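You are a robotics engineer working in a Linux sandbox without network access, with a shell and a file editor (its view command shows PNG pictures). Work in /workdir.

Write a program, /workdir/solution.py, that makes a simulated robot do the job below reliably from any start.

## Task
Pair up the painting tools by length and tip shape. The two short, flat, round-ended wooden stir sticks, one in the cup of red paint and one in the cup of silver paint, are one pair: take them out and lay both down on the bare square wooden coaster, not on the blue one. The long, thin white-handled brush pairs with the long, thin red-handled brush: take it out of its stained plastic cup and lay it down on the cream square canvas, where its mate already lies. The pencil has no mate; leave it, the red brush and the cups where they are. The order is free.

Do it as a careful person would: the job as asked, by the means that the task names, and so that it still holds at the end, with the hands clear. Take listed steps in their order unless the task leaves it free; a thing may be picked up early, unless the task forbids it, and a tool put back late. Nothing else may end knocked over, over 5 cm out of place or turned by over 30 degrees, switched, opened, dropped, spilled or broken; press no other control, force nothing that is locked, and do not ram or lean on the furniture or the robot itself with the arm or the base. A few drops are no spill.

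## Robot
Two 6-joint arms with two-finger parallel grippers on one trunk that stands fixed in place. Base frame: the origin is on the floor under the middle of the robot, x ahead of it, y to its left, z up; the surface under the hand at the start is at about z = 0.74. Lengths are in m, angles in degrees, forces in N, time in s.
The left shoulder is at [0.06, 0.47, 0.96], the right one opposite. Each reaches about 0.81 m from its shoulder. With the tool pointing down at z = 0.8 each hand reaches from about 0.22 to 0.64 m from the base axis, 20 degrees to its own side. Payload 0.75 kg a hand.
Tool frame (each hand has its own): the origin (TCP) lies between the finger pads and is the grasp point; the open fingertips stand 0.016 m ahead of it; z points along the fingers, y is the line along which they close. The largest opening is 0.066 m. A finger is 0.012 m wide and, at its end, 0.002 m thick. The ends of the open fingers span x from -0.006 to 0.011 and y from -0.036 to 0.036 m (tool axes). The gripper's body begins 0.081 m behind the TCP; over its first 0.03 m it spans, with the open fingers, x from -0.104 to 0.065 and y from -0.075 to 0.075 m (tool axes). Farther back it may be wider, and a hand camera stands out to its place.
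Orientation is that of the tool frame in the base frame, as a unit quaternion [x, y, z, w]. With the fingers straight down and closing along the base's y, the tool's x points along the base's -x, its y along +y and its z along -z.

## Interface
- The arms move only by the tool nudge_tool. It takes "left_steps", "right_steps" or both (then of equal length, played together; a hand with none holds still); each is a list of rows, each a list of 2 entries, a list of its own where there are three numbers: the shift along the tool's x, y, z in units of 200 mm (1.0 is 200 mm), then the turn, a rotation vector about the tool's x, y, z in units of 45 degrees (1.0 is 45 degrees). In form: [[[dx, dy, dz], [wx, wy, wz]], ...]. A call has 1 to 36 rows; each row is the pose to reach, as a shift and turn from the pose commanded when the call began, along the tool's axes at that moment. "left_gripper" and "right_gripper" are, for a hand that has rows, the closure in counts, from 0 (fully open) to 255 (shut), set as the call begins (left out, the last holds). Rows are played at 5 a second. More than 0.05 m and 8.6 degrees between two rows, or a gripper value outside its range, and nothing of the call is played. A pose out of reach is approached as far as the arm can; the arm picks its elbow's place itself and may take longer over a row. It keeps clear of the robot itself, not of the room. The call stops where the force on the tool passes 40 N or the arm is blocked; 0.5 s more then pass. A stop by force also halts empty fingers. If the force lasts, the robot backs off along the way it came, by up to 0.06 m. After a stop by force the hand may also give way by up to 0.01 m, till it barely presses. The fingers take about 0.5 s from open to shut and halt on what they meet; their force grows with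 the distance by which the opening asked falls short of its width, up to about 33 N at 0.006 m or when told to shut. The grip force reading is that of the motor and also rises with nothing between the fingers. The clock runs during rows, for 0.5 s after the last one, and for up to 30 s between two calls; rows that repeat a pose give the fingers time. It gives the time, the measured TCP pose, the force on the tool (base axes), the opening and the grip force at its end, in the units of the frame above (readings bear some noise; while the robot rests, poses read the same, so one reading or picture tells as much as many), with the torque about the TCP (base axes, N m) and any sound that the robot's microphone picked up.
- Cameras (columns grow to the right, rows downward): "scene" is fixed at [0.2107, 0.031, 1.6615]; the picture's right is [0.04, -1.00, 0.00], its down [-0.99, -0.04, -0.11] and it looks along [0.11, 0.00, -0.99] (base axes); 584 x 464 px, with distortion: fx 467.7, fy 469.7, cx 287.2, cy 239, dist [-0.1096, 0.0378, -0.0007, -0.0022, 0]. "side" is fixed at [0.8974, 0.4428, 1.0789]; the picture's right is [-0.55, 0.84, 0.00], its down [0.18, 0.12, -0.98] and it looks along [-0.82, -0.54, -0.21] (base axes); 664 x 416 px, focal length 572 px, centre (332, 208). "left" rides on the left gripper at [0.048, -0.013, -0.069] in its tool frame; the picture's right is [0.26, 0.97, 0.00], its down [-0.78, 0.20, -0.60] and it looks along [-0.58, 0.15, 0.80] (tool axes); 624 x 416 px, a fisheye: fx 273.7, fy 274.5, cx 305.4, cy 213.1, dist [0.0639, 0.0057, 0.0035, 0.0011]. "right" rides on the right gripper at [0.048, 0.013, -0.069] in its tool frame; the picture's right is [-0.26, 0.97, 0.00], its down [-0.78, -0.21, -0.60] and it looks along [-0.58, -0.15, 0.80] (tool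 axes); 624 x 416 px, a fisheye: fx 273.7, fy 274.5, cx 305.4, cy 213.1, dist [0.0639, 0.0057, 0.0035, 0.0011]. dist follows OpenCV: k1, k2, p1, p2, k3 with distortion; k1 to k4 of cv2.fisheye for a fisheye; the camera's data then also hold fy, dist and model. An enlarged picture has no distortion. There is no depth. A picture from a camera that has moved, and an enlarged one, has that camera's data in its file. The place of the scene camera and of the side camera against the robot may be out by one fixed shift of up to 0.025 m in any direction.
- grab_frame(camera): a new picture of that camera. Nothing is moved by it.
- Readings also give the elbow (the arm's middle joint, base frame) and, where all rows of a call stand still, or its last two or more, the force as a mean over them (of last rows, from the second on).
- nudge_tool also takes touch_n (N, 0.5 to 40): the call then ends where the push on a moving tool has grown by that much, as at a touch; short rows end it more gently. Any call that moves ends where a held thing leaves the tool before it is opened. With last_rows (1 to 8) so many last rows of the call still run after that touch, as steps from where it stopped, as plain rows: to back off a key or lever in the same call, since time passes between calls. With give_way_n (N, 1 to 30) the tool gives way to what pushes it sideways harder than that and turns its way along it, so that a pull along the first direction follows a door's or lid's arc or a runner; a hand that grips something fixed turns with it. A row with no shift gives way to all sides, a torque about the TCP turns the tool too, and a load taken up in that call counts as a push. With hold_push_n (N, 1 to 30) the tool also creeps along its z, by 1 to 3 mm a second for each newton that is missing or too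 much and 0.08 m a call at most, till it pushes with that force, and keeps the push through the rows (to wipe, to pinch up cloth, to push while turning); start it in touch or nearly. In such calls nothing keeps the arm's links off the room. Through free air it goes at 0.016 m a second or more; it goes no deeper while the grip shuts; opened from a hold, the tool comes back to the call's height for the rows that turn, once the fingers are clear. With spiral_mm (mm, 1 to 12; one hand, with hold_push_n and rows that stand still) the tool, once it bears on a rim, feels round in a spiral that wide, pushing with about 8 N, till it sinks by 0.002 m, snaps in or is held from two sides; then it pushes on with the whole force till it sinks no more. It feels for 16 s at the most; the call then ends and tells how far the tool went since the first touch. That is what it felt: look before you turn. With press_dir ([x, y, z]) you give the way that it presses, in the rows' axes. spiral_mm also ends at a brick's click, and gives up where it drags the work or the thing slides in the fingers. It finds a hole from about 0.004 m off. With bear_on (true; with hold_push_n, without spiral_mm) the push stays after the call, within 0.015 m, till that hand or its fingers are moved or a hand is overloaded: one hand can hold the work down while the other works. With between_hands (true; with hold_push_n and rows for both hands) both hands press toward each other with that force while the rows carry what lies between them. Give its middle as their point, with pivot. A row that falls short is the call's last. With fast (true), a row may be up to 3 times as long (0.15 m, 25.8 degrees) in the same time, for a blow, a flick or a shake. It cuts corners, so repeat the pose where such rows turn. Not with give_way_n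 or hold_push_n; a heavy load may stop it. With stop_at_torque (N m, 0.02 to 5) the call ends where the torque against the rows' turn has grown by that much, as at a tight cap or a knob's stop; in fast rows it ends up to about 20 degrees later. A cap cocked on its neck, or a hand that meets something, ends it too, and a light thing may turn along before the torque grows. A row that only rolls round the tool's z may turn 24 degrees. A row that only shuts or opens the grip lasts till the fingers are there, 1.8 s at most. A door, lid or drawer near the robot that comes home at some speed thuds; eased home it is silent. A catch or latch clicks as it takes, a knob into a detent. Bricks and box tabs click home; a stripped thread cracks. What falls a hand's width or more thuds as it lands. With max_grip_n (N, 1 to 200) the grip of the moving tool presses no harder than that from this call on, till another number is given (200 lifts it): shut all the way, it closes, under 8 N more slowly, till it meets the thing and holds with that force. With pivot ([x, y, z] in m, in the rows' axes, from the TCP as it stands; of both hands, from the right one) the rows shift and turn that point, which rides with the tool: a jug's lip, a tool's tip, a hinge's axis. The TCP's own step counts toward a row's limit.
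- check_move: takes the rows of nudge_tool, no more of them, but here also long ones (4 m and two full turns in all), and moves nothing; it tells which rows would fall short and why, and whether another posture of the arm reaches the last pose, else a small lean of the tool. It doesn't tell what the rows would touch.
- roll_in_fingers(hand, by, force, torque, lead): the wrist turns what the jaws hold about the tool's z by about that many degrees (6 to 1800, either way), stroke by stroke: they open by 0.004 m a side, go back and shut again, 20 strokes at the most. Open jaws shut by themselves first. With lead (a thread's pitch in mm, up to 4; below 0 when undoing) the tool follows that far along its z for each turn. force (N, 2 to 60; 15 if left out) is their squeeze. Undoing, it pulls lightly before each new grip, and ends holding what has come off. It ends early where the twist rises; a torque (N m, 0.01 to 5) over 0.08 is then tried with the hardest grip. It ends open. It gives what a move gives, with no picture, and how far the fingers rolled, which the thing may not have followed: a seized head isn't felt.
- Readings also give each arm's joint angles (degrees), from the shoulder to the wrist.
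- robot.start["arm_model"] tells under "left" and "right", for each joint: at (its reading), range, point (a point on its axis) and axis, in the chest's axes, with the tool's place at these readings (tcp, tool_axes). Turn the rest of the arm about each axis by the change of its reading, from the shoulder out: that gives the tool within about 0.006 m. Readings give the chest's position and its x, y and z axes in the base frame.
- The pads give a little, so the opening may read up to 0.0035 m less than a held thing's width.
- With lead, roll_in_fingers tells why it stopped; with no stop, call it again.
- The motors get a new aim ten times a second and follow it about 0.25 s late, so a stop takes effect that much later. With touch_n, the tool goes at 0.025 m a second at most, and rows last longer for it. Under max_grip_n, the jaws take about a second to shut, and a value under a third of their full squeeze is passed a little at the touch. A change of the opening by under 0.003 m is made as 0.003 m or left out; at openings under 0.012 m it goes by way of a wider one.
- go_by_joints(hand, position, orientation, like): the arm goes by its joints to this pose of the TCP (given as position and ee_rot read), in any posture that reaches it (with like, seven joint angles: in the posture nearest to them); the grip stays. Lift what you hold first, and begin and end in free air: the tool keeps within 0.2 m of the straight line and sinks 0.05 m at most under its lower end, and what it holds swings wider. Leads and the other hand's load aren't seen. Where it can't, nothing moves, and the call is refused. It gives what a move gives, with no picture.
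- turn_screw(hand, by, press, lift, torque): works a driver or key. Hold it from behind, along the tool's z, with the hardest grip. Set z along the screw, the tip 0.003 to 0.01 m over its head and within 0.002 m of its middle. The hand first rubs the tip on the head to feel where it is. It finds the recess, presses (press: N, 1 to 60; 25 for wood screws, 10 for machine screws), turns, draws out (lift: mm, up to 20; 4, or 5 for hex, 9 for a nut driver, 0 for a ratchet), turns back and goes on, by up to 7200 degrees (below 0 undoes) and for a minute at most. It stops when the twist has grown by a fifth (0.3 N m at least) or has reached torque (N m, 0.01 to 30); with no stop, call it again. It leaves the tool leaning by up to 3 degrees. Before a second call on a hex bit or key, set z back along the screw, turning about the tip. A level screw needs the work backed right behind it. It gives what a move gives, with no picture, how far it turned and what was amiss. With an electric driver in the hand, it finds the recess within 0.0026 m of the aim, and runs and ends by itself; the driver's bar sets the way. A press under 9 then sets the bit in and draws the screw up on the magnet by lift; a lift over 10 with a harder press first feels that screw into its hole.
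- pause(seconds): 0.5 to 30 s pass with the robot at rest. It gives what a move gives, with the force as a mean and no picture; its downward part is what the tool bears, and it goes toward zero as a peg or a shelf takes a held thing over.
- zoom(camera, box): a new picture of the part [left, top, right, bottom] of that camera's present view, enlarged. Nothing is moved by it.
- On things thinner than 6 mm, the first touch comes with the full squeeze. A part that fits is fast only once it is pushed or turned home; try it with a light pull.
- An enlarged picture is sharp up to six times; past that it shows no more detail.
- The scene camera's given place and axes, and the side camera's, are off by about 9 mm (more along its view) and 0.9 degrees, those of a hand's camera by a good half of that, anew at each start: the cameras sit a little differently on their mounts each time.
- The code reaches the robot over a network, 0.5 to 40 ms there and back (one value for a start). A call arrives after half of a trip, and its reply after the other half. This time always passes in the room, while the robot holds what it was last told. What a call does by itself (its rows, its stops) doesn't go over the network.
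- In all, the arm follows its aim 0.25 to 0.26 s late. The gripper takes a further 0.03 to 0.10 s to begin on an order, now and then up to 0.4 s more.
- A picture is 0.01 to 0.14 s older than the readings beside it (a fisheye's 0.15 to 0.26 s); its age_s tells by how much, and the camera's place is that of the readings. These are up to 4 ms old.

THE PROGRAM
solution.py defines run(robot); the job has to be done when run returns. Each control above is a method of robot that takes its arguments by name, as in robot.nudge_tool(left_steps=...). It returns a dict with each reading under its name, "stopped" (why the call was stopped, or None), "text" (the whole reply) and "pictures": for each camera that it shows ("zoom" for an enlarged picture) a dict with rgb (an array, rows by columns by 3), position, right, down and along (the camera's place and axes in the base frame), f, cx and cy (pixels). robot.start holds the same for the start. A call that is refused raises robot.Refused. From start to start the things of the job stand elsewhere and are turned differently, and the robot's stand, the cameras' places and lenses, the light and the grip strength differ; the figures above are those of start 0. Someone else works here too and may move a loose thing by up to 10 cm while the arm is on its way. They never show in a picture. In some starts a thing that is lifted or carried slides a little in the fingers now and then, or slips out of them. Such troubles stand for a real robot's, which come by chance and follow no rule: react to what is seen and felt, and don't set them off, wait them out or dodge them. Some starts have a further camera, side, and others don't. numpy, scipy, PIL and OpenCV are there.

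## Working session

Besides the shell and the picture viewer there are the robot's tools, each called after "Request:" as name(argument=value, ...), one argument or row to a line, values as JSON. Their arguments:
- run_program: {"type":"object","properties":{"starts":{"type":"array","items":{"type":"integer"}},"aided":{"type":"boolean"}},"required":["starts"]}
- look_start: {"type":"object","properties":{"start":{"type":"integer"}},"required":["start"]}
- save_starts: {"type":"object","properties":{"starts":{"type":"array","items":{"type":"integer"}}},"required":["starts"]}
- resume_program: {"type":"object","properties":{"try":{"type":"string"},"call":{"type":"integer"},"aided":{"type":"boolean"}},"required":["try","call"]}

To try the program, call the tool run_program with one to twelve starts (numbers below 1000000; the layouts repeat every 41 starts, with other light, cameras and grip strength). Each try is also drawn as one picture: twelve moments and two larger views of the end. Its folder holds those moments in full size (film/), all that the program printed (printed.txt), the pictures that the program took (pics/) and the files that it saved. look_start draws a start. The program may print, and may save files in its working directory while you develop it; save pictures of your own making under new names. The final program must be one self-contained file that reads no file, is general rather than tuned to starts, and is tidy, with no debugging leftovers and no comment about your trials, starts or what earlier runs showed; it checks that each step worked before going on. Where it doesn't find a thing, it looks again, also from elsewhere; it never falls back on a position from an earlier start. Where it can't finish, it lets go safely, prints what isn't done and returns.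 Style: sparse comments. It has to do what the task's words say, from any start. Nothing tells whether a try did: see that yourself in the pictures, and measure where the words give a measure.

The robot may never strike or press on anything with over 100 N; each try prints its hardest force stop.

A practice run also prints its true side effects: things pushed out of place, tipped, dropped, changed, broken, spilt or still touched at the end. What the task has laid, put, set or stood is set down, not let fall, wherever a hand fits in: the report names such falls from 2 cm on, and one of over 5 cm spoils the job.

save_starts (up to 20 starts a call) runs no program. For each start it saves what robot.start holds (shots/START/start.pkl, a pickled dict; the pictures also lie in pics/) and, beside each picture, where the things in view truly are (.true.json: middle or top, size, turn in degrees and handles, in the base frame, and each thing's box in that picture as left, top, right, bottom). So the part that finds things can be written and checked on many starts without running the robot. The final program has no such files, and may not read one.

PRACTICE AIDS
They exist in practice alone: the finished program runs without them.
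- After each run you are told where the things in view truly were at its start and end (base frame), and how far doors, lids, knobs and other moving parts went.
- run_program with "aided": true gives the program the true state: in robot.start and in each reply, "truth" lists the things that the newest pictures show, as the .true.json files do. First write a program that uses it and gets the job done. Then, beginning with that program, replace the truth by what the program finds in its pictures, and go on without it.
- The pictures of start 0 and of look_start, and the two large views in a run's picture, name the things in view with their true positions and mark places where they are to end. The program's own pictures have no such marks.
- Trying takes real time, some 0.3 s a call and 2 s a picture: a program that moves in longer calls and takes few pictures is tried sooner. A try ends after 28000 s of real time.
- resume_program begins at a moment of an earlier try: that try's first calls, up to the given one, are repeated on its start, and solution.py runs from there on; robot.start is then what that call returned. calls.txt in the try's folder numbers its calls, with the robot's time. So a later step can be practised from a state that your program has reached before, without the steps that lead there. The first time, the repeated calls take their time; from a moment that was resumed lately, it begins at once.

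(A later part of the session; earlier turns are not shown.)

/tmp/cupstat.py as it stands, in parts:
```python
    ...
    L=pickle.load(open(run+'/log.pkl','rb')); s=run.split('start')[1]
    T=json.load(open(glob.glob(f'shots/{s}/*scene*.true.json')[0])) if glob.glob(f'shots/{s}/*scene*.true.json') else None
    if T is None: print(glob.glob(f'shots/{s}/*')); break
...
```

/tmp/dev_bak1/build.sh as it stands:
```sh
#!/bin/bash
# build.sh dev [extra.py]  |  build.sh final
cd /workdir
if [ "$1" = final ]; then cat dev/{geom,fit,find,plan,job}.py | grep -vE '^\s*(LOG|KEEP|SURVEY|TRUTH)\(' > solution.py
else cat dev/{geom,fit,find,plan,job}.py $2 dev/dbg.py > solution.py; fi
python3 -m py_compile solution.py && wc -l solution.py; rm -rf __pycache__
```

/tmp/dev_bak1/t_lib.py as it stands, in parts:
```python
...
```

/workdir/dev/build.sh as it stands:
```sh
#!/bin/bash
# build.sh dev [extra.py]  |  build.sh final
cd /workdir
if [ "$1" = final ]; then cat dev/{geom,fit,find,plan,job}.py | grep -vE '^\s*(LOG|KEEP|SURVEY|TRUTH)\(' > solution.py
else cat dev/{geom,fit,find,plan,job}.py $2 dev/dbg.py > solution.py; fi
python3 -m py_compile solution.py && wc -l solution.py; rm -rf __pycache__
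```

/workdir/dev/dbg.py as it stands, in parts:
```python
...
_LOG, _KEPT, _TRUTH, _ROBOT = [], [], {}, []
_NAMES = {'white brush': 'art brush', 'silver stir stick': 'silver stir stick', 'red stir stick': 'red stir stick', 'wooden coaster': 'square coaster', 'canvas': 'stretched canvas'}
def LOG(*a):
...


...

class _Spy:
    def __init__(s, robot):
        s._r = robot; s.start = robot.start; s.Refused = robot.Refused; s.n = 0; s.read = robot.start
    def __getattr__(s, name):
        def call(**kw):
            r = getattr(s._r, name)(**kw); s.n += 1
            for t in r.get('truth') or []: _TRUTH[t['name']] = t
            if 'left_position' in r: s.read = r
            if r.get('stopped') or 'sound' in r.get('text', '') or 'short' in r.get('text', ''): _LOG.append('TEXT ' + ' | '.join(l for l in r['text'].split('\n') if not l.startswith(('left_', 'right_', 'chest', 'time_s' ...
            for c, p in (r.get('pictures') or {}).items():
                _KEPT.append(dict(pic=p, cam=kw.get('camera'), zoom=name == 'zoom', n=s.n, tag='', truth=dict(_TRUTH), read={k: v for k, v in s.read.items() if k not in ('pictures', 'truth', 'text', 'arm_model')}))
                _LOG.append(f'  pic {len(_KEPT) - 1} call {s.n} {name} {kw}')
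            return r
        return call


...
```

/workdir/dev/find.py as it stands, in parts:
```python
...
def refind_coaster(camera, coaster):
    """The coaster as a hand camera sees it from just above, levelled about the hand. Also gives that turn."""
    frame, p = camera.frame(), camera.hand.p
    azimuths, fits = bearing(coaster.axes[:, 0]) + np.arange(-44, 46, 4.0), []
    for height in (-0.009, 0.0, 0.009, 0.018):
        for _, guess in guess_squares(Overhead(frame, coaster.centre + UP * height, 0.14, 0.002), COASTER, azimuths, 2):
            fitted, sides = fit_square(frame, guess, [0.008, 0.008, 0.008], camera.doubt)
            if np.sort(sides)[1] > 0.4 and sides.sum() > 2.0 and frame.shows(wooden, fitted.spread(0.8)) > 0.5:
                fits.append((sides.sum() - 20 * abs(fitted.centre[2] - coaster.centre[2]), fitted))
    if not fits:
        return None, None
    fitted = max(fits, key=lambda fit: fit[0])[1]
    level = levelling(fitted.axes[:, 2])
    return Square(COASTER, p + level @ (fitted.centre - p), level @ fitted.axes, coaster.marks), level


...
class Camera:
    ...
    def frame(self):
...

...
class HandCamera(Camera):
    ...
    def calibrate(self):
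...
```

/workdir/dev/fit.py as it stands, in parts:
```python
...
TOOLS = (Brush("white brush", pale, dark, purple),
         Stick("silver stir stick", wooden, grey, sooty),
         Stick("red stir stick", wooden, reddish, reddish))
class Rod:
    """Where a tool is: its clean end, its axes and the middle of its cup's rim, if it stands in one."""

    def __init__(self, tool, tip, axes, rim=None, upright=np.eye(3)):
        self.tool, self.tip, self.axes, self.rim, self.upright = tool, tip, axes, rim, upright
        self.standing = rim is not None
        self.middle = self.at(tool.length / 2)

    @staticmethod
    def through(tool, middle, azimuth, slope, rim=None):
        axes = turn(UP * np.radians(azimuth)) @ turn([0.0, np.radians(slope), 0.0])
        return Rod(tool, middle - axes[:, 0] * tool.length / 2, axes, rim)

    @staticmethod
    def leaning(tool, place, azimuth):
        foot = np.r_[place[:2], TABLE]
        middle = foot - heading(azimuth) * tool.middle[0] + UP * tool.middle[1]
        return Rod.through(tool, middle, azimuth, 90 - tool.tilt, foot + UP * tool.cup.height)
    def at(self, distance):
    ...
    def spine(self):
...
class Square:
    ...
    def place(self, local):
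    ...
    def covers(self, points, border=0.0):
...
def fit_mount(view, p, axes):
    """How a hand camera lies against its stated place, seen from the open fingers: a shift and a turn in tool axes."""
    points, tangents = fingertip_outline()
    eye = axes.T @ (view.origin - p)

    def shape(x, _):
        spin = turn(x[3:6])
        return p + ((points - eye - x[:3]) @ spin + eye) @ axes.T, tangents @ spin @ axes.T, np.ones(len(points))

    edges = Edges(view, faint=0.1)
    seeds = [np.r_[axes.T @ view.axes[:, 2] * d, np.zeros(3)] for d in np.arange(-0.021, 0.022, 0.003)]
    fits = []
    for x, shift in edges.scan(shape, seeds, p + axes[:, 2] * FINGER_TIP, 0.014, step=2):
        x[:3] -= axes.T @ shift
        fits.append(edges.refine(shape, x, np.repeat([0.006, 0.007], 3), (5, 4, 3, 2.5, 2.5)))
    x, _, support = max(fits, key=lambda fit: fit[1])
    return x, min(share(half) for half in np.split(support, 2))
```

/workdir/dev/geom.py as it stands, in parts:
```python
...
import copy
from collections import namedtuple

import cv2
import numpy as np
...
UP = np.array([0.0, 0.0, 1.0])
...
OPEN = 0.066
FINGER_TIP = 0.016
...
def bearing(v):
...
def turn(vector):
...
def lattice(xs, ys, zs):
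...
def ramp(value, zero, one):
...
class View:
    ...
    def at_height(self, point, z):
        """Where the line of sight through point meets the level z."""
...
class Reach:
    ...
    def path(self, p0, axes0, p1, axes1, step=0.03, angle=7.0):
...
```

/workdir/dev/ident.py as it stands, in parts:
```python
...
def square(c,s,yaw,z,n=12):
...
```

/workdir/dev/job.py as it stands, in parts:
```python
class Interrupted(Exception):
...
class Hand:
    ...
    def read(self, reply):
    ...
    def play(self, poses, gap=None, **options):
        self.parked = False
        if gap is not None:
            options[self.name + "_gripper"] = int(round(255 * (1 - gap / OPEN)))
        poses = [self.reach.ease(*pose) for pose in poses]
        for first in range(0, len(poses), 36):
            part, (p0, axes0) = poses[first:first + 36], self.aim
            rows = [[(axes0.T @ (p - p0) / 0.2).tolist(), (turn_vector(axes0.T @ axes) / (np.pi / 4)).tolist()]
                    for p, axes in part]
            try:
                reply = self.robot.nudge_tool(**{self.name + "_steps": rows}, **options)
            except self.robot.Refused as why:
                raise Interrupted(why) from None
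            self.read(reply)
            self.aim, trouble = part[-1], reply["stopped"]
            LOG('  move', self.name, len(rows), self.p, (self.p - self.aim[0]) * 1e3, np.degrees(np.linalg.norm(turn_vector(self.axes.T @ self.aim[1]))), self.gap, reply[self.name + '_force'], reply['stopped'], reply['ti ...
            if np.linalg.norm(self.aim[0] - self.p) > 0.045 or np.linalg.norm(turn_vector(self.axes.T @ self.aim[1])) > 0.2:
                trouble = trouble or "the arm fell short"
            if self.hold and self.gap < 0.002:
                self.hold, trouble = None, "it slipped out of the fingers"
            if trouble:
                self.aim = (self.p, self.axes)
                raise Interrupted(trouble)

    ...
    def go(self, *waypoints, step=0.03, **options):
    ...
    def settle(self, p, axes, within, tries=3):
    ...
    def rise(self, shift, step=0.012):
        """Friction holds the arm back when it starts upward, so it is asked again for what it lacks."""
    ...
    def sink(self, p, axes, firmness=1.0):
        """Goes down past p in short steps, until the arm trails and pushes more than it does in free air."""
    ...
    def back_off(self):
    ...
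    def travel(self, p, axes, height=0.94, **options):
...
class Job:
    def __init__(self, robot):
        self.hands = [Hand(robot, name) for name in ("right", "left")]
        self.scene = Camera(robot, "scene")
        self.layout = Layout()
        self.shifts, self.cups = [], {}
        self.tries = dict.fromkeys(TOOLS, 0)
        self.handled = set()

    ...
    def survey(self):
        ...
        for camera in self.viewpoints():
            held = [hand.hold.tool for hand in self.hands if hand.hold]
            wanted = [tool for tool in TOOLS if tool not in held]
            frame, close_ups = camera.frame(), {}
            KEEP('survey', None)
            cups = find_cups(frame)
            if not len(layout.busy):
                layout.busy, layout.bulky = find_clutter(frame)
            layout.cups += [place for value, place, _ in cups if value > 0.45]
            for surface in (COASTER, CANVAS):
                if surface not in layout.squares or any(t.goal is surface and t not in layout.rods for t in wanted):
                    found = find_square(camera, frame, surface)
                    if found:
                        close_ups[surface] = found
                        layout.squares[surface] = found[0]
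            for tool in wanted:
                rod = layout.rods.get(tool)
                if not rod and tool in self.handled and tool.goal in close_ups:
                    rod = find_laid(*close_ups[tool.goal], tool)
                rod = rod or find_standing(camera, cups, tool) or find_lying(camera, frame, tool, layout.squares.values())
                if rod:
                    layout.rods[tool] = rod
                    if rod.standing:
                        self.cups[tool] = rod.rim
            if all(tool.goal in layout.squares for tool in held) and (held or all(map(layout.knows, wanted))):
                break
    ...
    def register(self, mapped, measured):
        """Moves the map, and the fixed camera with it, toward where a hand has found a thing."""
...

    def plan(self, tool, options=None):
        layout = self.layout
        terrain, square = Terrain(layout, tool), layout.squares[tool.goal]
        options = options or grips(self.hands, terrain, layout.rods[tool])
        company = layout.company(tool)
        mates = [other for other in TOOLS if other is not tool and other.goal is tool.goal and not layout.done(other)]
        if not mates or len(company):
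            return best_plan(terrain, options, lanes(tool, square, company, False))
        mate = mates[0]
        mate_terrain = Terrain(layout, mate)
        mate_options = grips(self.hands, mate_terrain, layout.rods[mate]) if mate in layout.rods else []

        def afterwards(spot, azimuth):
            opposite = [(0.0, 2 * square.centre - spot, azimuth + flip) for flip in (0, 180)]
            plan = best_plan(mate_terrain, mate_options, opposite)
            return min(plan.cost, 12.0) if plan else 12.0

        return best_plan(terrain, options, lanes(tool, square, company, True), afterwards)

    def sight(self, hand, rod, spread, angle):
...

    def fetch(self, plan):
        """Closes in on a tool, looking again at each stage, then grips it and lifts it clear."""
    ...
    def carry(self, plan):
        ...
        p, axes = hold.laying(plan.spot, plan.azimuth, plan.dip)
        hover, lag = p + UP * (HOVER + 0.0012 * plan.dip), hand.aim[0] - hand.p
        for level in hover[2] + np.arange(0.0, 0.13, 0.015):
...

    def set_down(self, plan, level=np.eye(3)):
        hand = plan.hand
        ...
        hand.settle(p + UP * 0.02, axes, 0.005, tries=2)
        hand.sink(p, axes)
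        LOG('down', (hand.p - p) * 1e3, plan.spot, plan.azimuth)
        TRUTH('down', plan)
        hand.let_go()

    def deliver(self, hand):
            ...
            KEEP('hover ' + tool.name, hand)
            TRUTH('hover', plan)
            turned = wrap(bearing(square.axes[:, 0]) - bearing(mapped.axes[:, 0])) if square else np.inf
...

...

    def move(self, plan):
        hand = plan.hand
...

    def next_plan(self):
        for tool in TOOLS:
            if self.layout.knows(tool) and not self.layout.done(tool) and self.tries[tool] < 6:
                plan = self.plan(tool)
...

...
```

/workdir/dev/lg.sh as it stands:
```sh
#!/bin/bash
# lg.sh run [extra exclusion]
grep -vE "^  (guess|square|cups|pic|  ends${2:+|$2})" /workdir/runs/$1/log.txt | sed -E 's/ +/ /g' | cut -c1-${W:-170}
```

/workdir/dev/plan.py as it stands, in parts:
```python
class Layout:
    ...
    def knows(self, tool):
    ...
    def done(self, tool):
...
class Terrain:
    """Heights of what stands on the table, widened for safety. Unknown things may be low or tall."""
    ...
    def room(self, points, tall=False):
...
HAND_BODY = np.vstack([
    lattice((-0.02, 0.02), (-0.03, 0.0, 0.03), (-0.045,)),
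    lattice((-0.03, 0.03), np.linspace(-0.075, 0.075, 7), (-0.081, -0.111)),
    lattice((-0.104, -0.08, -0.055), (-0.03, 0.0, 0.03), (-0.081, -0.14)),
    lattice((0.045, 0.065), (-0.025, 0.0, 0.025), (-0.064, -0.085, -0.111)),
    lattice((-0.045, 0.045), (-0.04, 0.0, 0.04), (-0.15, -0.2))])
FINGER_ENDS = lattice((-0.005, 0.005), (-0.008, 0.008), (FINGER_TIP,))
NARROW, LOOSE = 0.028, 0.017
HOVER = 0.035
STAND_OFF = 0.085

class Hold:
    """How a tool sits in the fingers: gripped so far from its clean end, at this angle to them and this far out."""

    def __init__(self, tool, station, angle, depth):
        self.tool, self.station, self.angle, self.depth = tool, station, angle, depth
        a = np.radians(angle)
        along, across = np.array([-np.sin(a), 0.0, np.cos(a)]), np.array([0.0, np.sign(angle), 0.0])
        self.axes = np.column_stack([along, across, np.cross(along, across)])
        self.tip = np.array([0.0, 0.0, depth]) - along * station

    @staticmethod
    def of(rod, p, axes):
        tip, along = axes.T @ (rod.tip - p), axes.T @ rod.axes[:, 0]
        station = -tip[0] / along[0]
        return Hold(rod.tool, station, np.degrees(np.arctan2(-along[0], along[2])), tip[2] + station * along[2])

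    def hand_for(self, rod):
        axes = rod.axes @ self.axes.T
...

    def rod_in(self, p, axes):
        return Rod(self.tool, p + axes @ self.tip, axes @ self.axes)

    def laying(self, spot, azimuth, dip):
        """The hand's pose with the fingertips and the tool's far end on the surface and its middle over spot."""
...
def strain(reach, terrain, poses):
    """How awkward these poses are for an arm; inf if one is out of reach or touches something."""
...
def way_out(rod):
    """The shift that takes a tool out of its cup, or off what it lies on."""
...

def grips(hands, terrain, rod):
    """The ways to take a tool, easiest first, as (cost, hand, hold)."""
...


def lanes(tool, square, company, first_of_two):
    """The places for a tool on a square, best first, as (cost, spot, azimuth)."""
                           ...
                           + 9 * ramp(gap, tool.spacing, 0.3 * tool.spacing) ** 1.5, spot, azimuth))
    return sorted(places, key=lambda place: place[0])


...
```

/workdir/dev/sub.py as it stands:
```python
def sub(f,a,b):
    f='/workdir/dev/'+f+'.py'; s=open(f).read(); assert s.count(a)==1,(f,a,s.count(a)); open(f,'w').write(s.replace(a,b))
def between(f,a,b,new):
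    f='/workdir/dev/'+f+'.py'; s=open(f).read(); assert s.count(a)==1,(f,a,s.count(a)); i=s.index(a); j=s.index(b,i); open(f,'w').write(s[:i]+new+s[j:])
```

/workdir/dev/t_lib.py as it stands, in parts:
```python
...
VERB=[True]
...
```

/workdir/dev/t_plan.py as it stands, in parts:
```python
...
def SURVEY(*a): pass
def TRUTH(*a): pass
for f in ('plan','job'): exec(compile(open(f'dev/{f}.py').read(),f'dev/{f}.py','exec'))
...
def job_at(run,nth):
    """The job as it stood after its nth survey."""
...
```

```bash
cd /workdir; ls shots/10/pics; sed -i "s#shots/{s}/\*scene\*#shots/{s}/pics/*scene*#g" /tmp/cupstat.py; python3 /tmp/cupstat.py
```

```text
000_left.json
000_left.png
000_left.true.json
000_right.json
000_right.png
000_right.true.json
000_scene.json
000_scene.png
000_scene.true.json
000_side.json
000_side.png
000_side.true.json
1 true lowest [0.375 0.378 0.475 0.477 0.481 0.485 0.493 0.518 0.522 0.525 0.537 0.539 0.54  0.541 0.551 0.554] 
  false highest [0.416 0.427 0.43  0.436 0.437 0.437 0.439 0.472 0.538 0.605 0.605 0.61 ]
2 true lowest [-0.007  0.011  0.079  0.102  0.173  0.188  0.194  0.2    0.204  0.22   0.221  0.243  0.244  0.245  0.248  0.257] 
  false highest [0.137 0.138 0.155 0.168 0.183 0.19  0.196 0.23  0.299 0.44  0.447 0.449]
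3 true lowest [0.044 0.05  0.213 0.226 0.24  0.274 0.284 0.288 0.331 0.333 0.333 0.338 0.345 0.345 0.347 0.35 ] 
  false highest [0.208 0.213 0.216 0.222 0.231 0.237 0.254 0.313 0.37  0.488 0.489 0.495]
[[ 0.     0.411  0.102  0.157 11.     0.497 -0.092]
 [ 0.     0.415  0.     0.137 15.     0.615 -0.058]
 [ 0.     0.412  0.196  0.237 15.     0.568 -0.053]
 [ 0.     0.472  0.23   0.313 16.     0.427  0.018]
 [ 0.     0.401  0.138  0.208 16.     0.473  0.   ]
 [ 0.     0.402 -0.039  0.11  16.     0.42   0.007]
 [ 0.     0.436  0.128  0.216 18.     0.508  0.   ]
 [ 0.     0.439  0.134  0.206 19.     0.435  0.115]
 [ 0.     0.538  0.299  0.37  20.     0.458  0.198]
 [ 0.     0.406  0.029  0.085 20.     0.435 -0.273]
 [ 0.     0.605  0.44   0.488 20.     0.46   0.2  ]
 [ 0.     0.61   0.447  0.495 20.     0.46   0.2  ]
 [ 0.     0.43   0.027  0.159 20.     0.515  0.062]
 [ 0.     0.605  0.449  0.489 20.     0.46   0.2  ]
 [ 0.     0.41   0.024  0.14  20.     0.51   0.062]
 [ 0.     0.427  0.082  0.161 21.     0.505  0.   ]
 [ 0.     0.437  0.091  0.158 21.     0.505  0.   ]
 [ 0.     0.416  0.137  0.207 24.     0.517 -0.11 ]
 [ 0.     0.437  0.125  0.222 24.     0.478 -0.077]]
[[ 1.     0.375  0.011  0.05  13.     0.32  -0.195]
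 [ 1.     0.378 -0.007  0.044 13.     0.32  -0.195]]
```

```bash
cd /workdir; cp -r dev dev_bak1 2>/dev/null; rm -rf dev_bak1/*.pkl dev_bak1/old; mv dev_bak1 dev/old/bak1; python3 - <<'E'
exec(open('dev/sub.py').read())
between('plan','class Hold:','    @staticmethod\n    def of(','''class Hold:
    """How a tool sits in the fingers: gripped so far from its clean end, at this angle to them and this far out.

    With a skew, the fingers come down askew to a lying tool and turn it as they close.
    """

    def __init__(self, tool, station, angle, depth, skew=0.0):
        self.tool, self.station, self.angle, self.depth, self.skew = tool, station, angle, depth, skew
        a = np.radians(angle)
        along, across = np.array([-np.sin(a), 0.0, np.cos(a)]), np.array([0.0, np.sign(angle), 0.0])
        self.axes = np.column_stack([along, across, np.cross(along, across)])
        self.tip = np.array([0.0, 0.0, depth]) - along * station

''')
between('plan','    def hand_for(self, rod):','    def rod_in(','''    def hand_for(self, rod, skew=0.0):
        axes = turn(UP * np.radians(skew)) @ rod.axes @ self.axes.T
        return rod.at(self.station) - axes[:, 2] * self.depth, axes

    def taking(self, rod):
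        return self.hand_for(rod, self.skew)

''')
between('plan','def grips(','def lanes(','''def holds(rod):
    """The holds that suit a tool, as lists of (cost, hold) that differ only in their skew."""
    tool = rod.tool
    if rod.standing:
        return [[(((angle - 60) / 25) ** 2 + 2.0 * (sign < 0), Hold(tool, tool.grip, sign * angle, 0.004))]
                for angle in range(30, 76, 4) for sign in (1, -1)]
    stations = zip(np.array([0.12, 0.22, 0.35, 0.5, 0.68, 0.85]) * tool.length, (0.8, 0.2, 0.0, 0.2, 2.0, 3.0))
    return [[(cost + (lean / 22) ** 2 + 0.3 * (sign < 0) + (skew / 20) ** 2,
              Hold(tool, station, sign * (90 - lean), FINGER_TIP - tool.half_thick, skew))
             for skew in (0, 15, -15, 30, -30, 45, -45)]
            for station, cost in stations for lean in (0, 12, 24, 34, 42, -12, -24, -34, -42) for sign in (1, -1)]


def effort(hand, terrain, rod, hold):
    p, axes = hold.taking(rod)
    cost = strain(hand.reach, terrain, [(p, axes), (p - axes[:, 2] * STAND_OFF, axes), (p + way_out(rod), axes)])
    if rod.standing or np.isinf(cost):
        return cost
    fingers = p + lattice((-0.012, 0.012), (-0.016, 0.016), (-0.005,)) @ axes.T
    swept = min(terrain.room(hold.rod_in(p, axes).spine()) - terrain.room(rod.spine()), 0.0)
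    return cost + 9 * ramp(terrain.room(fingers), 0.012, -0.035) + 4 * ramp(swept, 0.0, -0.02)


def grips(hands, terrain, rod):
    """The ways to take a tool, easiest first, as (cost, hand, hold)."""
    options = [min(((cost + effort(hand, terrain, rod, hold), hand, hold) for cost, hold in alike), key=itemgetter(0))
               for alike in holds(rod) for hand in hands]
    return sorted((option for option in options if np.isfinite(option[0])), key=itemgetter(0))[:50]


''')
sub('plan','sorted(places, key=lambda place: place[0])','sorted(places, key=itemgetter(0))')
sub('job','sorted(places, key=lambda place: place[0])','sorted(places, key=itemgetter(0))')
sub('geom','from collections import namedtuple\n','from collections import namedtuple\nfrom operator import itemgetter\n')
sub('fit','max(fits, key=lambda fit: fit[1])\n','max(fits, key=itemgetter(1))\n')
sub('find','''                        key=lambda fit: fit[1])''','''                        key=itemgetter(1))''')
sub('find','max(fits, key=lambda fit: fit[0])[1]','max(fits, key=itemgetter(0))[1]')
sub('job','''            if self.hold and self.gap < 0.002:
                self.hold, trouble = None, "it slipped out of the fingers"
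''','''            if trouble and ("left the tool" in trouble or (self.hold and self.gap < 0.002)):
                self.hold, trouble = None, "it slipped out of the fingers"
''')
sub('job','''            layout.cups += [place for value, place, _ in cups if value > 0.45]
''','')
sub('job','''                        layout.squares[surface] = found[0]
''','''                        layout.squares[surface] = found[0]
            layout.cups += [place for value, place, _ in cups if value > 0.45 and not any(
                square.covers(frame.view.at_height(place, square.centre[2])) for square in layout.squares.values())]
''')
between('job','    def fetch(self, plan):','    def set_down(','''    def fetch(self, hand, hold):
        """Closes in on a tool, looking again at each stage, then grips it and lifts it clear."""
        tool = hold.tool
        mapped = self.layout.rods[tool]
        p, axes = hold.taking(mapped)
        hand.travel(p - axes[:, 2] * STAND_OFF, axes, gap=OPEN)
        hand.camera.calibrate()
        doubt = min(0.014 + 0.008 * self.tries[tool], 0.038)
        rod = self.sight(hand, mapped, [doubt, doubt, 0.008 if mapped.standing else 0.012], 4.0)
        if not rod:
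            raise Interrupted("it is not where it was seen")
        self.register(*((mapped.rim, rod.rim) if rod.standing else (mapped.middle, rod.middle)))
        for back, within, doubt in ((0.043, 0.01, 0.007), (0.0 if rod.standing else 0.022, 0.003, 0.004)):
            p, axes = hold.taking(rod)
            hand.settle(p - axes[:, 2] * back, axes, within, tries=2)
            seen = self.sight(hand, rod, [doubt] * 3, 1.5)
            if not seen and back > 0.03:
                raise Interrupted("it is not where it was seen")
            rod = seen or rod
        p = rod.at(hold.station) - axes[:, 2] * hold.depth
        if not rod.standing:
            hand.fingers(NARROW + 0.0003 * abs(hold.skew))
            hand.sink(p, axes, 1.0 + 0.3 * self.tries[tool])
        elif np.linalg.norm(p - hand.p) > 0.003:
            hand.settle(p, axes, 0.0025)
        self.handled.add(tool)
        hand.fingers(0.0, rows=7, max_grip_n=15)
        TRUTH('closed', hand, hold)
        if not 0.003 < hand.gap < 0.013:
            raise Interrupted("the fingers missed it")
        hand.hold = Hold.of(rod, hand.p, hand.axes)
        LOG('gripped', hand.gap, hand.hold.station, hand.hold.angle, hand.hold.depth)
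        del self.layout.rods[tool]
        self.unlaid.add(tool)
        hand.rise(way_out(rod))

    def carry(self, plan):
        """Takes the held tool to just over its place, never higher than what is still ahead calls for."""
        hand, hold, terrain = plan.hand, plan.hand.hold, Terrain(self.layout, plan.hold.tool)
        p, axes = hold.laying(plan.spot, plan.azimuth, plan.dip)
        hover, lag = p + UP * (HOVER + 0.0012 * plan.dip), hand.aim[0] - hand.p
        poses = [(hand.p, hand.axes)] + hand.reach.path(hand.p, hand.axes, hover, axes, 0.015)
        lowest = [q[2] + 0.02 - min(terrain.room(np.vstack([hold.rod_in(q, a).spine(), q + FINGER_ENDS @ a.T])),
                                    terrain.room(q + HAND_BODY @ a.T, tall=True)) for q, a in poses]
        heights = [max(hand.p[2] - 0.015 * k, hover[2], *lowest[max(k - 1, 0):]) for k in range(len(poses))]
        LOG('carry heights', np.round((np.array(heights) - hover[2]) * 1e3).astype(int))
        if heights[0] > hand.p[2] + 0.005:
            hand.rise(UP * (heights[0] - hand.p[2]), step=0.02)
        hand.go(*[(np.r_[q[:2], z], a) for (q, a), z in zip(poses[1:], heights[1:])], (hover, axes), step=0.025)

''')
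sub('job',', lag = p + UP * (HOVER + 0.0012 * plan.dip), hand.aim[0] - hand.p',' = p + UP * (HOVER + 0.0012 * plan.dip)')
sub('job','self.handled = set()','self.handled, self.unlaid = set(), set()')
sub('job','''        hand.sink(p, axes)
        LOG('down\'''','''        self.unlaid.discard(hand.hold.tool)
        hand.sink(p, axes)
        LOG('down\'''')
sub('job',"TRUTH('down', plan)","TRUTH('down', hand, hand.hold)")
sub('job',"TRUTH('hover', plan)","TRUTH('hover', hand, hand.hold)")
between('job','    def move(self, plan):','        for tool in TOOLS:\n            if not self.layout.done(tool):','''    def move(self, hand, hold):
        self.tries[hold.tool] += 1
        for step in [partial(self.fetch, hold=hold)] + [self.deliver] * 3 + [self.put_aside] * 3 + [self.abandon]:
            try:
                step(hand)
            except Interrupted as why:
                print(f"{hold.tool.name}: {why}")
                hand.back_off()
            if not hand.hold:
                break

    def wanting(self, tool):
        """A tool that only fell into its place is laid there afresh."""
        if self.layout.done(tool):
            return tool in self.unlaid and self.tries[tool] < 3
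        return self.layout.knows(tool) and self.tries[tool] < 7

    def next_grip(self):
        """If no grip suits the tool's place as well, it is taken anyhow, to be put aside and taken anew."""
        for tool in filter(self.wanting, TOOLS):
            options = grips(self.hands, Terrain(self.layout, tool), self.layout.rods[tool])
            plan = self.plan(tool, options)
            LOG('PLAN', tool.name, len(options), *((plan.hand.name, plan.hold.angle, plan.hold.station, plan.hold.skew, plan.spot, plan.azimuth, plan.dip, plan.cost) if plan else ()))
            if plan:
                return plan.hand, plan.hold
            if options and not self.layout.done(tool):
                return options[0][1:]
        return None

    def work(self):
        while True:
            self.survey()
            grip = self.next_grip()
            if not grip:
                break
            self.move(*grip)
''')
sub('geom','from operator import itemgetter\n','from functools import partial\nfrom operator import itemgetter\n')
sub('job','def plan(self, tool, options=None):','def plan(self, tool, options):')
sub('job','''        options = options or grips(self.hands, terrain, layout.rods[tool])
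''','')
between('dbg','def TRUTH(','class _Spy','''def TRUTH(tag, hand, hold):
    if _TRUTH and _NAMES[hold.tool.name] in _TRUTH:
        _ROBOT[0].grab_frame(camera='scene'); _KEPT.pop()
        t = _TRUTH[_NAMES[hold.tool.name]]; rod = hold.rod_in(hand.p, hand.axes)
        LOG('TRUTH', tag, t['centre'], t['yaw'], t['tilt'], t.get('foot_top_z'), 'exp', rod.middle, round(bearing(rod.axes[:, 0]) - 90), round(np.degrees(np.arccos(-rod.axes[2, 0]))))


''')
E
grep -n "hand_for" dev/*.py | grep -v old; dev/build.sh dev
cat > /tmp/t.py <<'E'
exec(open('dev/t_plan.py').read())
VERB[0]=False
job=job_at('010_start21',3); VERB[0]=True
t0=time.time(); g=job.next_grip(); print(time.time()-t0)
print([(round(c,2),h.name,ho.angle,round(ho.station,3),ho.skew) for c,h,ho in grips(job.hands,Terrain(job.layout,TOOLS[2]),job.layout.rods[TOOLS[2]])][:12])
E
sed -i 's/job_at(.010_start21.,3)/job_at("010_start21",4)/' /tmp/t.py; python3 /tmp/t.py
```

```text
dev/plan.py:100:    def hand_for(self, rod, skew=0.0):
dev/plan.py:105:        return self.hand_for(rod, self.skew)
dev/plan.py:115:            p, axes = self.hand_for(rod)
1501 solution.py
PLAN red stir stick 4 right 66 0.014 30 [ 0.562 -0.037  0.746] 443.0 0.0 16.98
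0.35321784019470215
[(np.float64(13.96), 'right', 66, np.float64(0.014), 30), (np.float64(14.14), 'right', -66, np.float64(0.014), 30), (np.float64(17.7), 'right', 66, np.float64(0.025), 45), (np.float64(18.75), 'right', -66, np.float64(0.025), 45)]
```

```bash
cd /workdir; python3 - <<'E'
exec(open('dev/sub.py').read())
sub('dbg','''        s._r = robot; s.start = robot.start; s.Refused = robot.Refused; s.n = 0; s.read = robot.start
''','''        s._r = robot; s.start = robot.start; s.Refused = robot.Refused; s.n = 0; s.read = robot.start
        if robot.start.get('time_s', 0) > 1 or 'arm_model' not in robot.start:
            s.start = dict(pickle.load(open('/workdir/shots/0/start.pkl', 'rb')), **robot.pause(seconds=0.5))
            s.start['pictures'] = {c: robot.grab_frame(camera=c)['pictures'][c] for c in ('scene', 'left', 'right')}
            init = Job.__init__
            def again(self, r):
                init(self, r); self.handled = set(TOOLS)
            Job.__init__ = again
''')
E
dev/build.sh dev
```

```text
1508 solution.py
```

Request:
resume_program(
  try="010_start21",
  call=88,
  aided=true,
)

```text
start 21: the program ran to its end; ended at 250 s after 72 calls; force stops 0; side effects: none; picture: runs/012_start21/film.png
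truly, at the start (base frame, m): red stir stick middle [0.346, 0.089, 0.791], turned -45.0 degrees; square coaster middle [0.537, -0.028, 0.743], turned -140.0 degrees; silver stir stick middle [0.383, -0.077, 0.791], turned 11.0 degrees; art brush middle [0.554, 0.208, 0.814], turned 110.0 degrees; stretched canvas middle [0.36, 0.3, 0.758], turned -90.0 degrees; silver paint cup middle [0.38, -0.06, 0.768], turned -90.0 degrees; craft brush middle [0.398, 0.3, 0.78], turned -90.0 degrees; pencil middle [0.35, -0.15, 0.744], turned -90.0 degrees; red paint cup middle [0.36, 0.1, 0.768], turned -30.0 degrees; stained cup middle [0.53, 0.2, 0.771], turned -90.0 degrees; sponge middle [0.545, -0.175, 0.756]; gold paint flip lid middle [0.582, 0.396, 0.836], turned to -0.0 degrees (shut 0.0, open 150.0); gold paint cap middle [0.582, 0.396, 0.824], turned -1.0 degrees; gold paint bottle middle [0.582, 0.396, 0.784], turned -1.0 degrees; pearl paint flip lid middle [0.607, 0.452, 0.836], turned to -0.0 degrees (shut 0.0, open 150.0); pearl paint cap middle [0.607, 0.452, 0.824], turned -5.0 degrees
truly, at the end (base frame, m): red stir stick middle [0.561, 0.001, 0.747], turned -156.0 degrees; square coaster middle [0.529, -0.015, 0.743], turned -139.0 degrees; silver stir stick middle [0.513, -0.014, 0.747], turned 4.0 degrees; art brush middle [0.372, 0.235, 0.78], turned 101.0 degrees; stretched canvas middle [0.361, 0.299, 0.758], turned -90.0 degrees; black paint flip lid middle [0.505, -0.685, 0.836], turned to -0.0 degrees (shut 0.0, open 150.0); black paint cap middle [0.505, -0.685, 0.824], turned -115.0 degrees; white paint flip lid middle [0.551, -0.65, 0.836], turned to -0.0 degrees (shut 0.0, open 150.0); white paint cap middle [0.551, -0.65, 0.824], turned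 -101.0 degrees; black paint bottle middle [0.505, -0.685, 0.784], turned -115.0 degrees; blue paint flip lid middle [0.597, -0.615, 0.836], turned to -0.0 degrees (shut 0.0, open 150.0); white paint bottle middle [0.551, -0.65, 0.784], turned -101.0 degrees; blue paint cap middle [0.597, -0.615, 0.824], turned -87.0 degrees; craft brush middle [0.398, 0.299, 0.78], turned -90.0 degrees; kitchen scale tare button middle [0.508, -0.39, 0.759], slid to -0.0 (shut 0.0, open 0.002); pearl paint flip lid middle [0.607, 0.452, 0.836], turned to -0.0 degrees (shut 0.0, open 150.0)
truly, parts that move: gold paint flip lid turns from 0 (shut) to 150 (open) degrees: -0 at the start, -0 to -0 on the way, -0 at the end; pearl paint flip lid turns from 0 (shut) to 150 (open) degrees: -0 at the start, -0 to -0 on the way, -0 at the end; black paint flip lid turns from 0 (shut) to 150 (open) degrees: -0 at the start, -0 to -0 on the way, -0 at the end; white paint flip lid turns from 0 (shut) to 150 (open) degrees: -0 at the start, -0 to -0 on the way, -0 at the end; blue paint flip lid turns from 0 (shut) to 150 (open) degrees: -0 at the start, -0 to -0 on the way, -0 at the end; kitchen scale tare button slides from 0 (shut) to 2 (open) mm: -0 at the start, -0 to -0 on the way, -0 at the end
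```

```bash
cd /workdir; dev/lg.sh 012_start21 "laid" | cut -c1-200; cat runs/012_start21/printed.txt
```

```text
 move right 4 [ 0.272 -0.581 1.046] [ 1.6 -1. -3.5] 0.8103 0.0658 [6.6, -5.0, 1.4] None 153.9
 move left 6 [0.266 0.58 1.047] [-3.8 0.4 -2.9] 0.6779 0.0653 [1.2, 0.5, -7.8] None 155.7
 rod white brush [-0.202 -0.884 -0.097] [-0.003 0.015 -0.007 0. ] 0.8784 like 1.0
 rod silver stir stick [-0.173 -1.042 0.339] [-0.25 -0.034 -2.298 -0.737] 0.8698 like 0.791
 rod red stir stick [-1.106 2.379 -0.618] [ 0.261 0.259 2.479 -1.18 ] 0.3169 like 0.5762
 rod red stir stick [-0.173 -1.042 0.339] [-0.25 -0.034 -2.298 -0.737] 0.8698 like 0.0
 rod red stir stick [ 1.505 0.726 -0.341] [ 0.144 0.051 -0.342 6.81 ] 0.5336 like 0.0
 rod red stir stick [ -0.359 2.776 -11.976] [ 2.333 0.977 32.731 -0.401] 0.966 0.8587 like 1.0
SEEN wooden coaster [ 0.544 -0.02 0.746] 39 False err [3.87 6.893 3. ] -141.0 0
SEEN canvas [0.365 0.309 0.776] -1 False err [ 4.315 9.625 18. ] -90.0 0
SEEN white brush [0.376 0.245 0.78 ] -170 False True err [ 3.613 9.741 -0.097] 101.0 90
SEEN silver stir stick [ 0.527 -0.018 0.747] 93 False True err [4.197 6.851 0.339] 3.0 90
SEEN red stir stick [0.347 0.104 0.791] 36 True False err [5.068 9.079 0. ] -57.0 35
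PLAN red stir stick 24 left 50 0.02 0.0 [ 0.571 -0.009 0.746] 292.702 0.0 1.7787
 move left 16 [0.346 0.109 0.907] [-1.093 5.349 0.01 ] 1.391 0.0653 [1.1, -0.4, 6.2] None 166.1
 mount [-7.643 -0.159 -0.013] 0.9848
 rod red stir stick [ -0.871 -16.211 -1.663] [ 0.838 1.237 -5.82 3.431] 0.9546 0.8467 like 1.0
register [ -0.871 -16.211 -1.663] [ -0.871 -16.211 0. ]
 move left 5 [0.338 0.081 0.861] [-1.993 5.448 -3.83 ] 1.6103 0.0653 [-12.1, 14.8, -1.2] None 168.2
 rod red stir stick [-0.74 1.386 -6.62 ] [-0.394 0.498 -0.009 -7.595] 0.9343 0.4773 like 1.0
 move left 5 [0.327 0.082 0.811] [ -1.911 7.578 -10.451] 2.0119 0.0653 [9.1, -8.3, -1.0] None 170.2
 move left 2 [0.326 0.081 0.811] [ -2.928 8.407 -16.672] 2.4753 0.0653 [10.3, -10.7, -5.3] None 171.1
 rod red stir stick [0.704 2.078 3.496] [ 0.116 0.316 0.11 -1.181] 0.8892 0.4041 like 0.7813
 move left 2 [0.328 0.081 0.819] [ -3.635 6.775 -18.631] 2.3969 0.0653 [11.6, -13.4, -7.4] None 172.5
 move left 2 [0.327 0.082 0.821] [ -5.043 6.544 -19.09 ] 2.8962 0.0653 [4.7, -7.5, -8.3] None 173.4
 move left 7 [0.327 0.083 0.822] [ -4.443 7.244 -17.89 ] 2.7685 0.0085 [8.6, -10.0, 0.4] None 178.1
TRUTH closed [0.341, 0.097, 0.792] -57.0 35 [0.744, 0.84] exp [0.344 0.093 0.787] -57 35
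gripped 0.0085 0.0192 49.9358 0.0041
 move left 8 [0.311 0.07 0.889] [ -3.969 5.802 -24.566] 3.1626 0.0085 [0.1, 1.2, -9.6] None 180.2
 move left 2 [0.311 0.071 0.897] [ -4.069 6.302 -24.042] 3.265 0.0085 [-0.5, -0.1, -8.2] None 181.1
PLAN lay red stir stick [ 0.57 -0.025 0.746] 292.702 0.0 2.2465
carry heights [105 105 104 103 90 56 41 40 29 26 23 23 21 17 12 5 1 0 0 0 0]
 move left 2 [0.311 0.071 0.904] [ -3.869 6.202 -22.202] 3.1444 0.0085 [-0.5, 0.6, -9.0] None 182.2
 move left 24 [0.55 0.015 0.791] [-4.577 3.632 -5.642] 1.57 0.0087 [-20.6, 15.9, 4.4] None 187.5
TRUTH hover [0.565, -0.011, 0.775] -156.0 78 [0.762, 0.789] exp [ 0.566 -0.021 0.782] -157 82
refound [-8.244 11.067 3.849] -2.1671
register [-8.244 11.067 3.849] [-9.115 -5.144 0. ]
 move left 2 [0.547 0.024 0.771] [ -5.819 5.285 -20.733] 2.3688 0.0087 [18.2, -14.5, -4.7] None 189.4
 move left 3 [0.547 0.025 0.776] [ -7.562 8.438 -30.924] 2.9623 0.0087 [24.8, -18.9, -8.6] None 190.6
 move left 9 [0.554 0.021 0.768] [-1.131 6.339 -0.491] 1.4162 0.0087 [-2.0, 2.6, 5.8] None 192.9
 move left 2 [0.555 0.021 0.768] [-0.631 5.839 3.209] 1.2249 0.0087 [-15.7, 12.7, 10.3] None 193.8
down [ 6.258 -1.847 2.209] [ 0.562 -0.015 0.75 ] 290.5349
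TRUTH down [0.568, -0.008, 0.756] -158.0 85 [0.75, 0.762] exp [ 0.569 -0.017 0.762] -159 86
 move left 2 [0.552 0.024 0.768] [-2.3 3.5 -7.7] 0.6378 0.0087 [21.2, -16.0, -0.3] None 194.7
 move left 3 [0.552 0.025 0.768] [-2.3 4.3 -8. ] 0.9013 0.0168 [4.1, -3.7, 1.3] None 196.0
 move left 3 [0.546 0.03 0.791] [ -8.5 9.9 -35.1] 3.4428 0.0168 [-1.2, 0.3, -8.7] None 197.2
 move left 2 [0.547 0.03 0.817] [ -7.6 9.5 -36. ] 3.4256 0.0168 [-0.7, 1.5, -9.0] None 198.1
 move left 21 [0.269 0.582 1.047] [-1.5 1.6 -2.9] 0.4288 0.0658 [4.8, 1.2, -4.7] None 202.8
 rod white brush [ 0.097 -0.888 -0.115] [-0.003 0.018 -0.036 0. ] 0.8598 like 1.0
 rod silver stir stick [-0.825 -0.957 0.348] [-0.262 -0.033 -1.425 -0.557] 0.8779 like 0.7872
 rod red stir stick [ 0.144 -0.647 0.546] [-0.432 -0.173 2.859 0.28 ] 0.932 like 0.9792
SEEN wooden coaster [ 0.527 -0.019 0.746] 40 False err [-5.096 1.083 3. ] -139.0 0
SEEN canvas [0.356 0.304 0.776] -1 False err [-4.853 4.526 18. ] -90.0 0
SEEN white brush [0.367 0.24 0.78 ] -170 False True err [-5.256 4.637 -0.115] 101.0 90
SEEN silver stir stick [ 0.511 -0.017 0.747] 94 False True err [-4.921 2.126 0.348] 4.0 90
SEEN red stir stick [0.557 0.001 0.748] -67 False False err [-4.953 2.436 0.546] -157.0 90
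PLAN red stir stick 30 left 66 0.0137 0 [ 0.557 -0.006 0.746] 293.5747 0.0 3.7412
 move left 20 [0.523 0.082 0.839] [-0.316 2.861 0.785] 1.3071 0.0658 [4.7, -2.3, 6.0] None 212.8
 rod red stir stick [ 7.929 -15.391 0.996] [-2.677 -0.365 -1.891 -2.117] 0.969 like 0.4066
register [ 7.929 -15.391 0.996] [ -1.186 -20.535 0. ]
 move left 5 [0.539 0.053 0.793] [-3.295 4.249 -4.316] 1.5235 0.0658 [-21.2, 15.4, 3.8] None 215.0
 rod red stir stick [-1.935 5.693 2.616] [0.418 0.108 0.323 0.889] 0.9557 like 0.0001
 move left 2 [0.542 0.051 0.782] [-2.935 7.399 -4.122] 1.5712 0.0658 [-18.6, 15.8, 5.1] None 216.4
 move left 2 [0.543 0.047 0.782] [-1.975 6.448 -4.529] 1.5087 0.0658 [-9.4, 8.1, 4.3] None 217.3
 rod red stir stick [-0.731 -1.408 0.574] [ 0.675 0.208 -0.065 0.717] 0.9339 like 0.0007
 move left 3 [0.544 0.046 0.782] [-1.175 5.448 -4.629] 1.2431 0.0276 [-6.7, 6.3, 3.6] None 220.9
 move left 6 [0.546 0.039 0.767] [-0.001 7.36 0.142] 1.0035 0.0276 [-21.7, 18.0, 6.9] None 222.6
 move left 2 [0.546 0.039 0.767] [0.199 7.06 3.942] 0.8958 0.0276 [-15.8, 13.5, 10.8] None 223.5
 move left 7 [0.546 0.036 0.767] [0.699 4.66 4.342] 1.1278 0.0087 [-5.0, 5.1, 8.9] None 226.4
TRUTH closed [0.567, -0.006, 0.747] -155.0 90 [0.746, 0.748] exp [ 0.565 -0.01 0.756] -158 93
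gripped 0.0087 0.017 64.6843 0.0187
 move left 4 [0.54 0.041 0.767] [ -5.701 8.96 -25.958] 2.4016 0.0085 [9.6, -7.1, -6.6] None 227.8
 move left 4 [0.538 0.042 0.787] [ -7.401 10.66 -35.858] 3.5084 0.0085 [0.2, 0.8, -9.0] None 229.1
PLAN lay red stir stick [ 0.564 -0.021 0.746] 293.5747 0.0 2.3188
carry heights [0 0 0]
 move left 2 [0.539 0.042 0.799] [ -6.901 10.06 -34.86 ] 3.4041 0.0085 [1.9, -1.3, -8.7] None 230.1
 move left 5 [0.543 0.029 0.792] [-2.019 6.248 -6.001] 1.4209 0.0085 [-1.0, 2.2, 2.8] None 231.7
TRUTH hover [0.565, -0.011, 0.772] -154.0 90 [0.77, 0.773] exp [ 0.562 -0.015 0.774] -157 89
refound [-7.526 14.906 3.761] -4.3087
register [-7.526 14.906 3.761] [-8.712 -5.628 0. ]
 move left 3 [0.537 0.035 0.768] [ -7.163 5.031 -24.564] 2.3915 0.0085 [24.0, -19.8, -4.6] None 233.6
 move left 3 [0.542 0.039 0.779] [ -7.506 7.313 -31.526] 3.1906 0.0085 [12.1, -10.4, -8.2] None 234.8
 move left 10 [0.548 0.035 0.768] [-1.021 5.187 -1.462] 1.3651 0.0085 [7.2, -4.9, 4.7] None 237.3
 move left 2 [0.548 0.035 0.768] [-0.421 4.587 2.638] 1.1431 0.0085 [-3.2, 2.9, 7.3] None 238.2
down [ 6.357 -2.017 1.638] [ 0.558 -0.009 0.75 ] 289.2659
TRUTH down [0.567, -0.009, 0.752] -159.0 95 [0.746, 0.758] exp [ 0.565 -0.012 0.754] -161 94
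 move left 2 [0.546 0.038 0.767] [-1.8 3.6 -8.5] 0.7716 0.0085 [20.8, -16.5, 1.9] None 239.1
 move left 3 [0.547 0.04 0.768] [-1.7 5.3 -8.2] 1.1107 0.0166 [-0.8, -1.4, 1.6] None 240.4
 move left 3 [0.542 0.045 0.793] [ -6.4 10.1 -32.9] 3.3249 0.0166 [12.3, -9.1, -7.2] None 241.5
 move left 2 [0.542 0.044 0.816] [ -6.3 9.9 -34.6] 3.4281 0.0166 [-1.8, 2.0, -9.4] None 242.4
 move left 21 [0.268 0.58 1.049] [-1.9 0.3 -1.2] 0.2807 0.066 [9.2, 3.8, 0.6] None 247.2
 rod white brush [-0.071 -0.939 -0.095] [-0.003 0.016 0.001 0. ] 0.8571 like 1.0
 rod silver stir stick [-1.249 0.166 0.441] [-0.478 -0.029 -1.01 0.429] 0.8283 like 0.7928
 rod red stir stick [-0.331 1.308 0.368] [-0.488 -0.226 -1.609 0.2 ] 0.9345 like 0.9713
SEEN wooden coaster [ 0.524 -0.014 0.746] 41 False err [-4.626 1.331 3. ] -139.0 0
SEEN canvas [0.357 0.303 0.776] -1 False err [-4.492 4.09 18. ] -90.0 0
SEEN white brush [0.367 0.239 0.78 ] -170 False True err [-5.063 4.151 -0.095] 101.0 90
SEEN silver stir stick [ 0.508 -0.012 0.747] 94 False True err [-4.874 1.998 0.441] 4.0 90
SEEN red stir stick [0.557 0.003 0.747] -67 False True err [-3.957 1.64 0.368] -156.0 90
```

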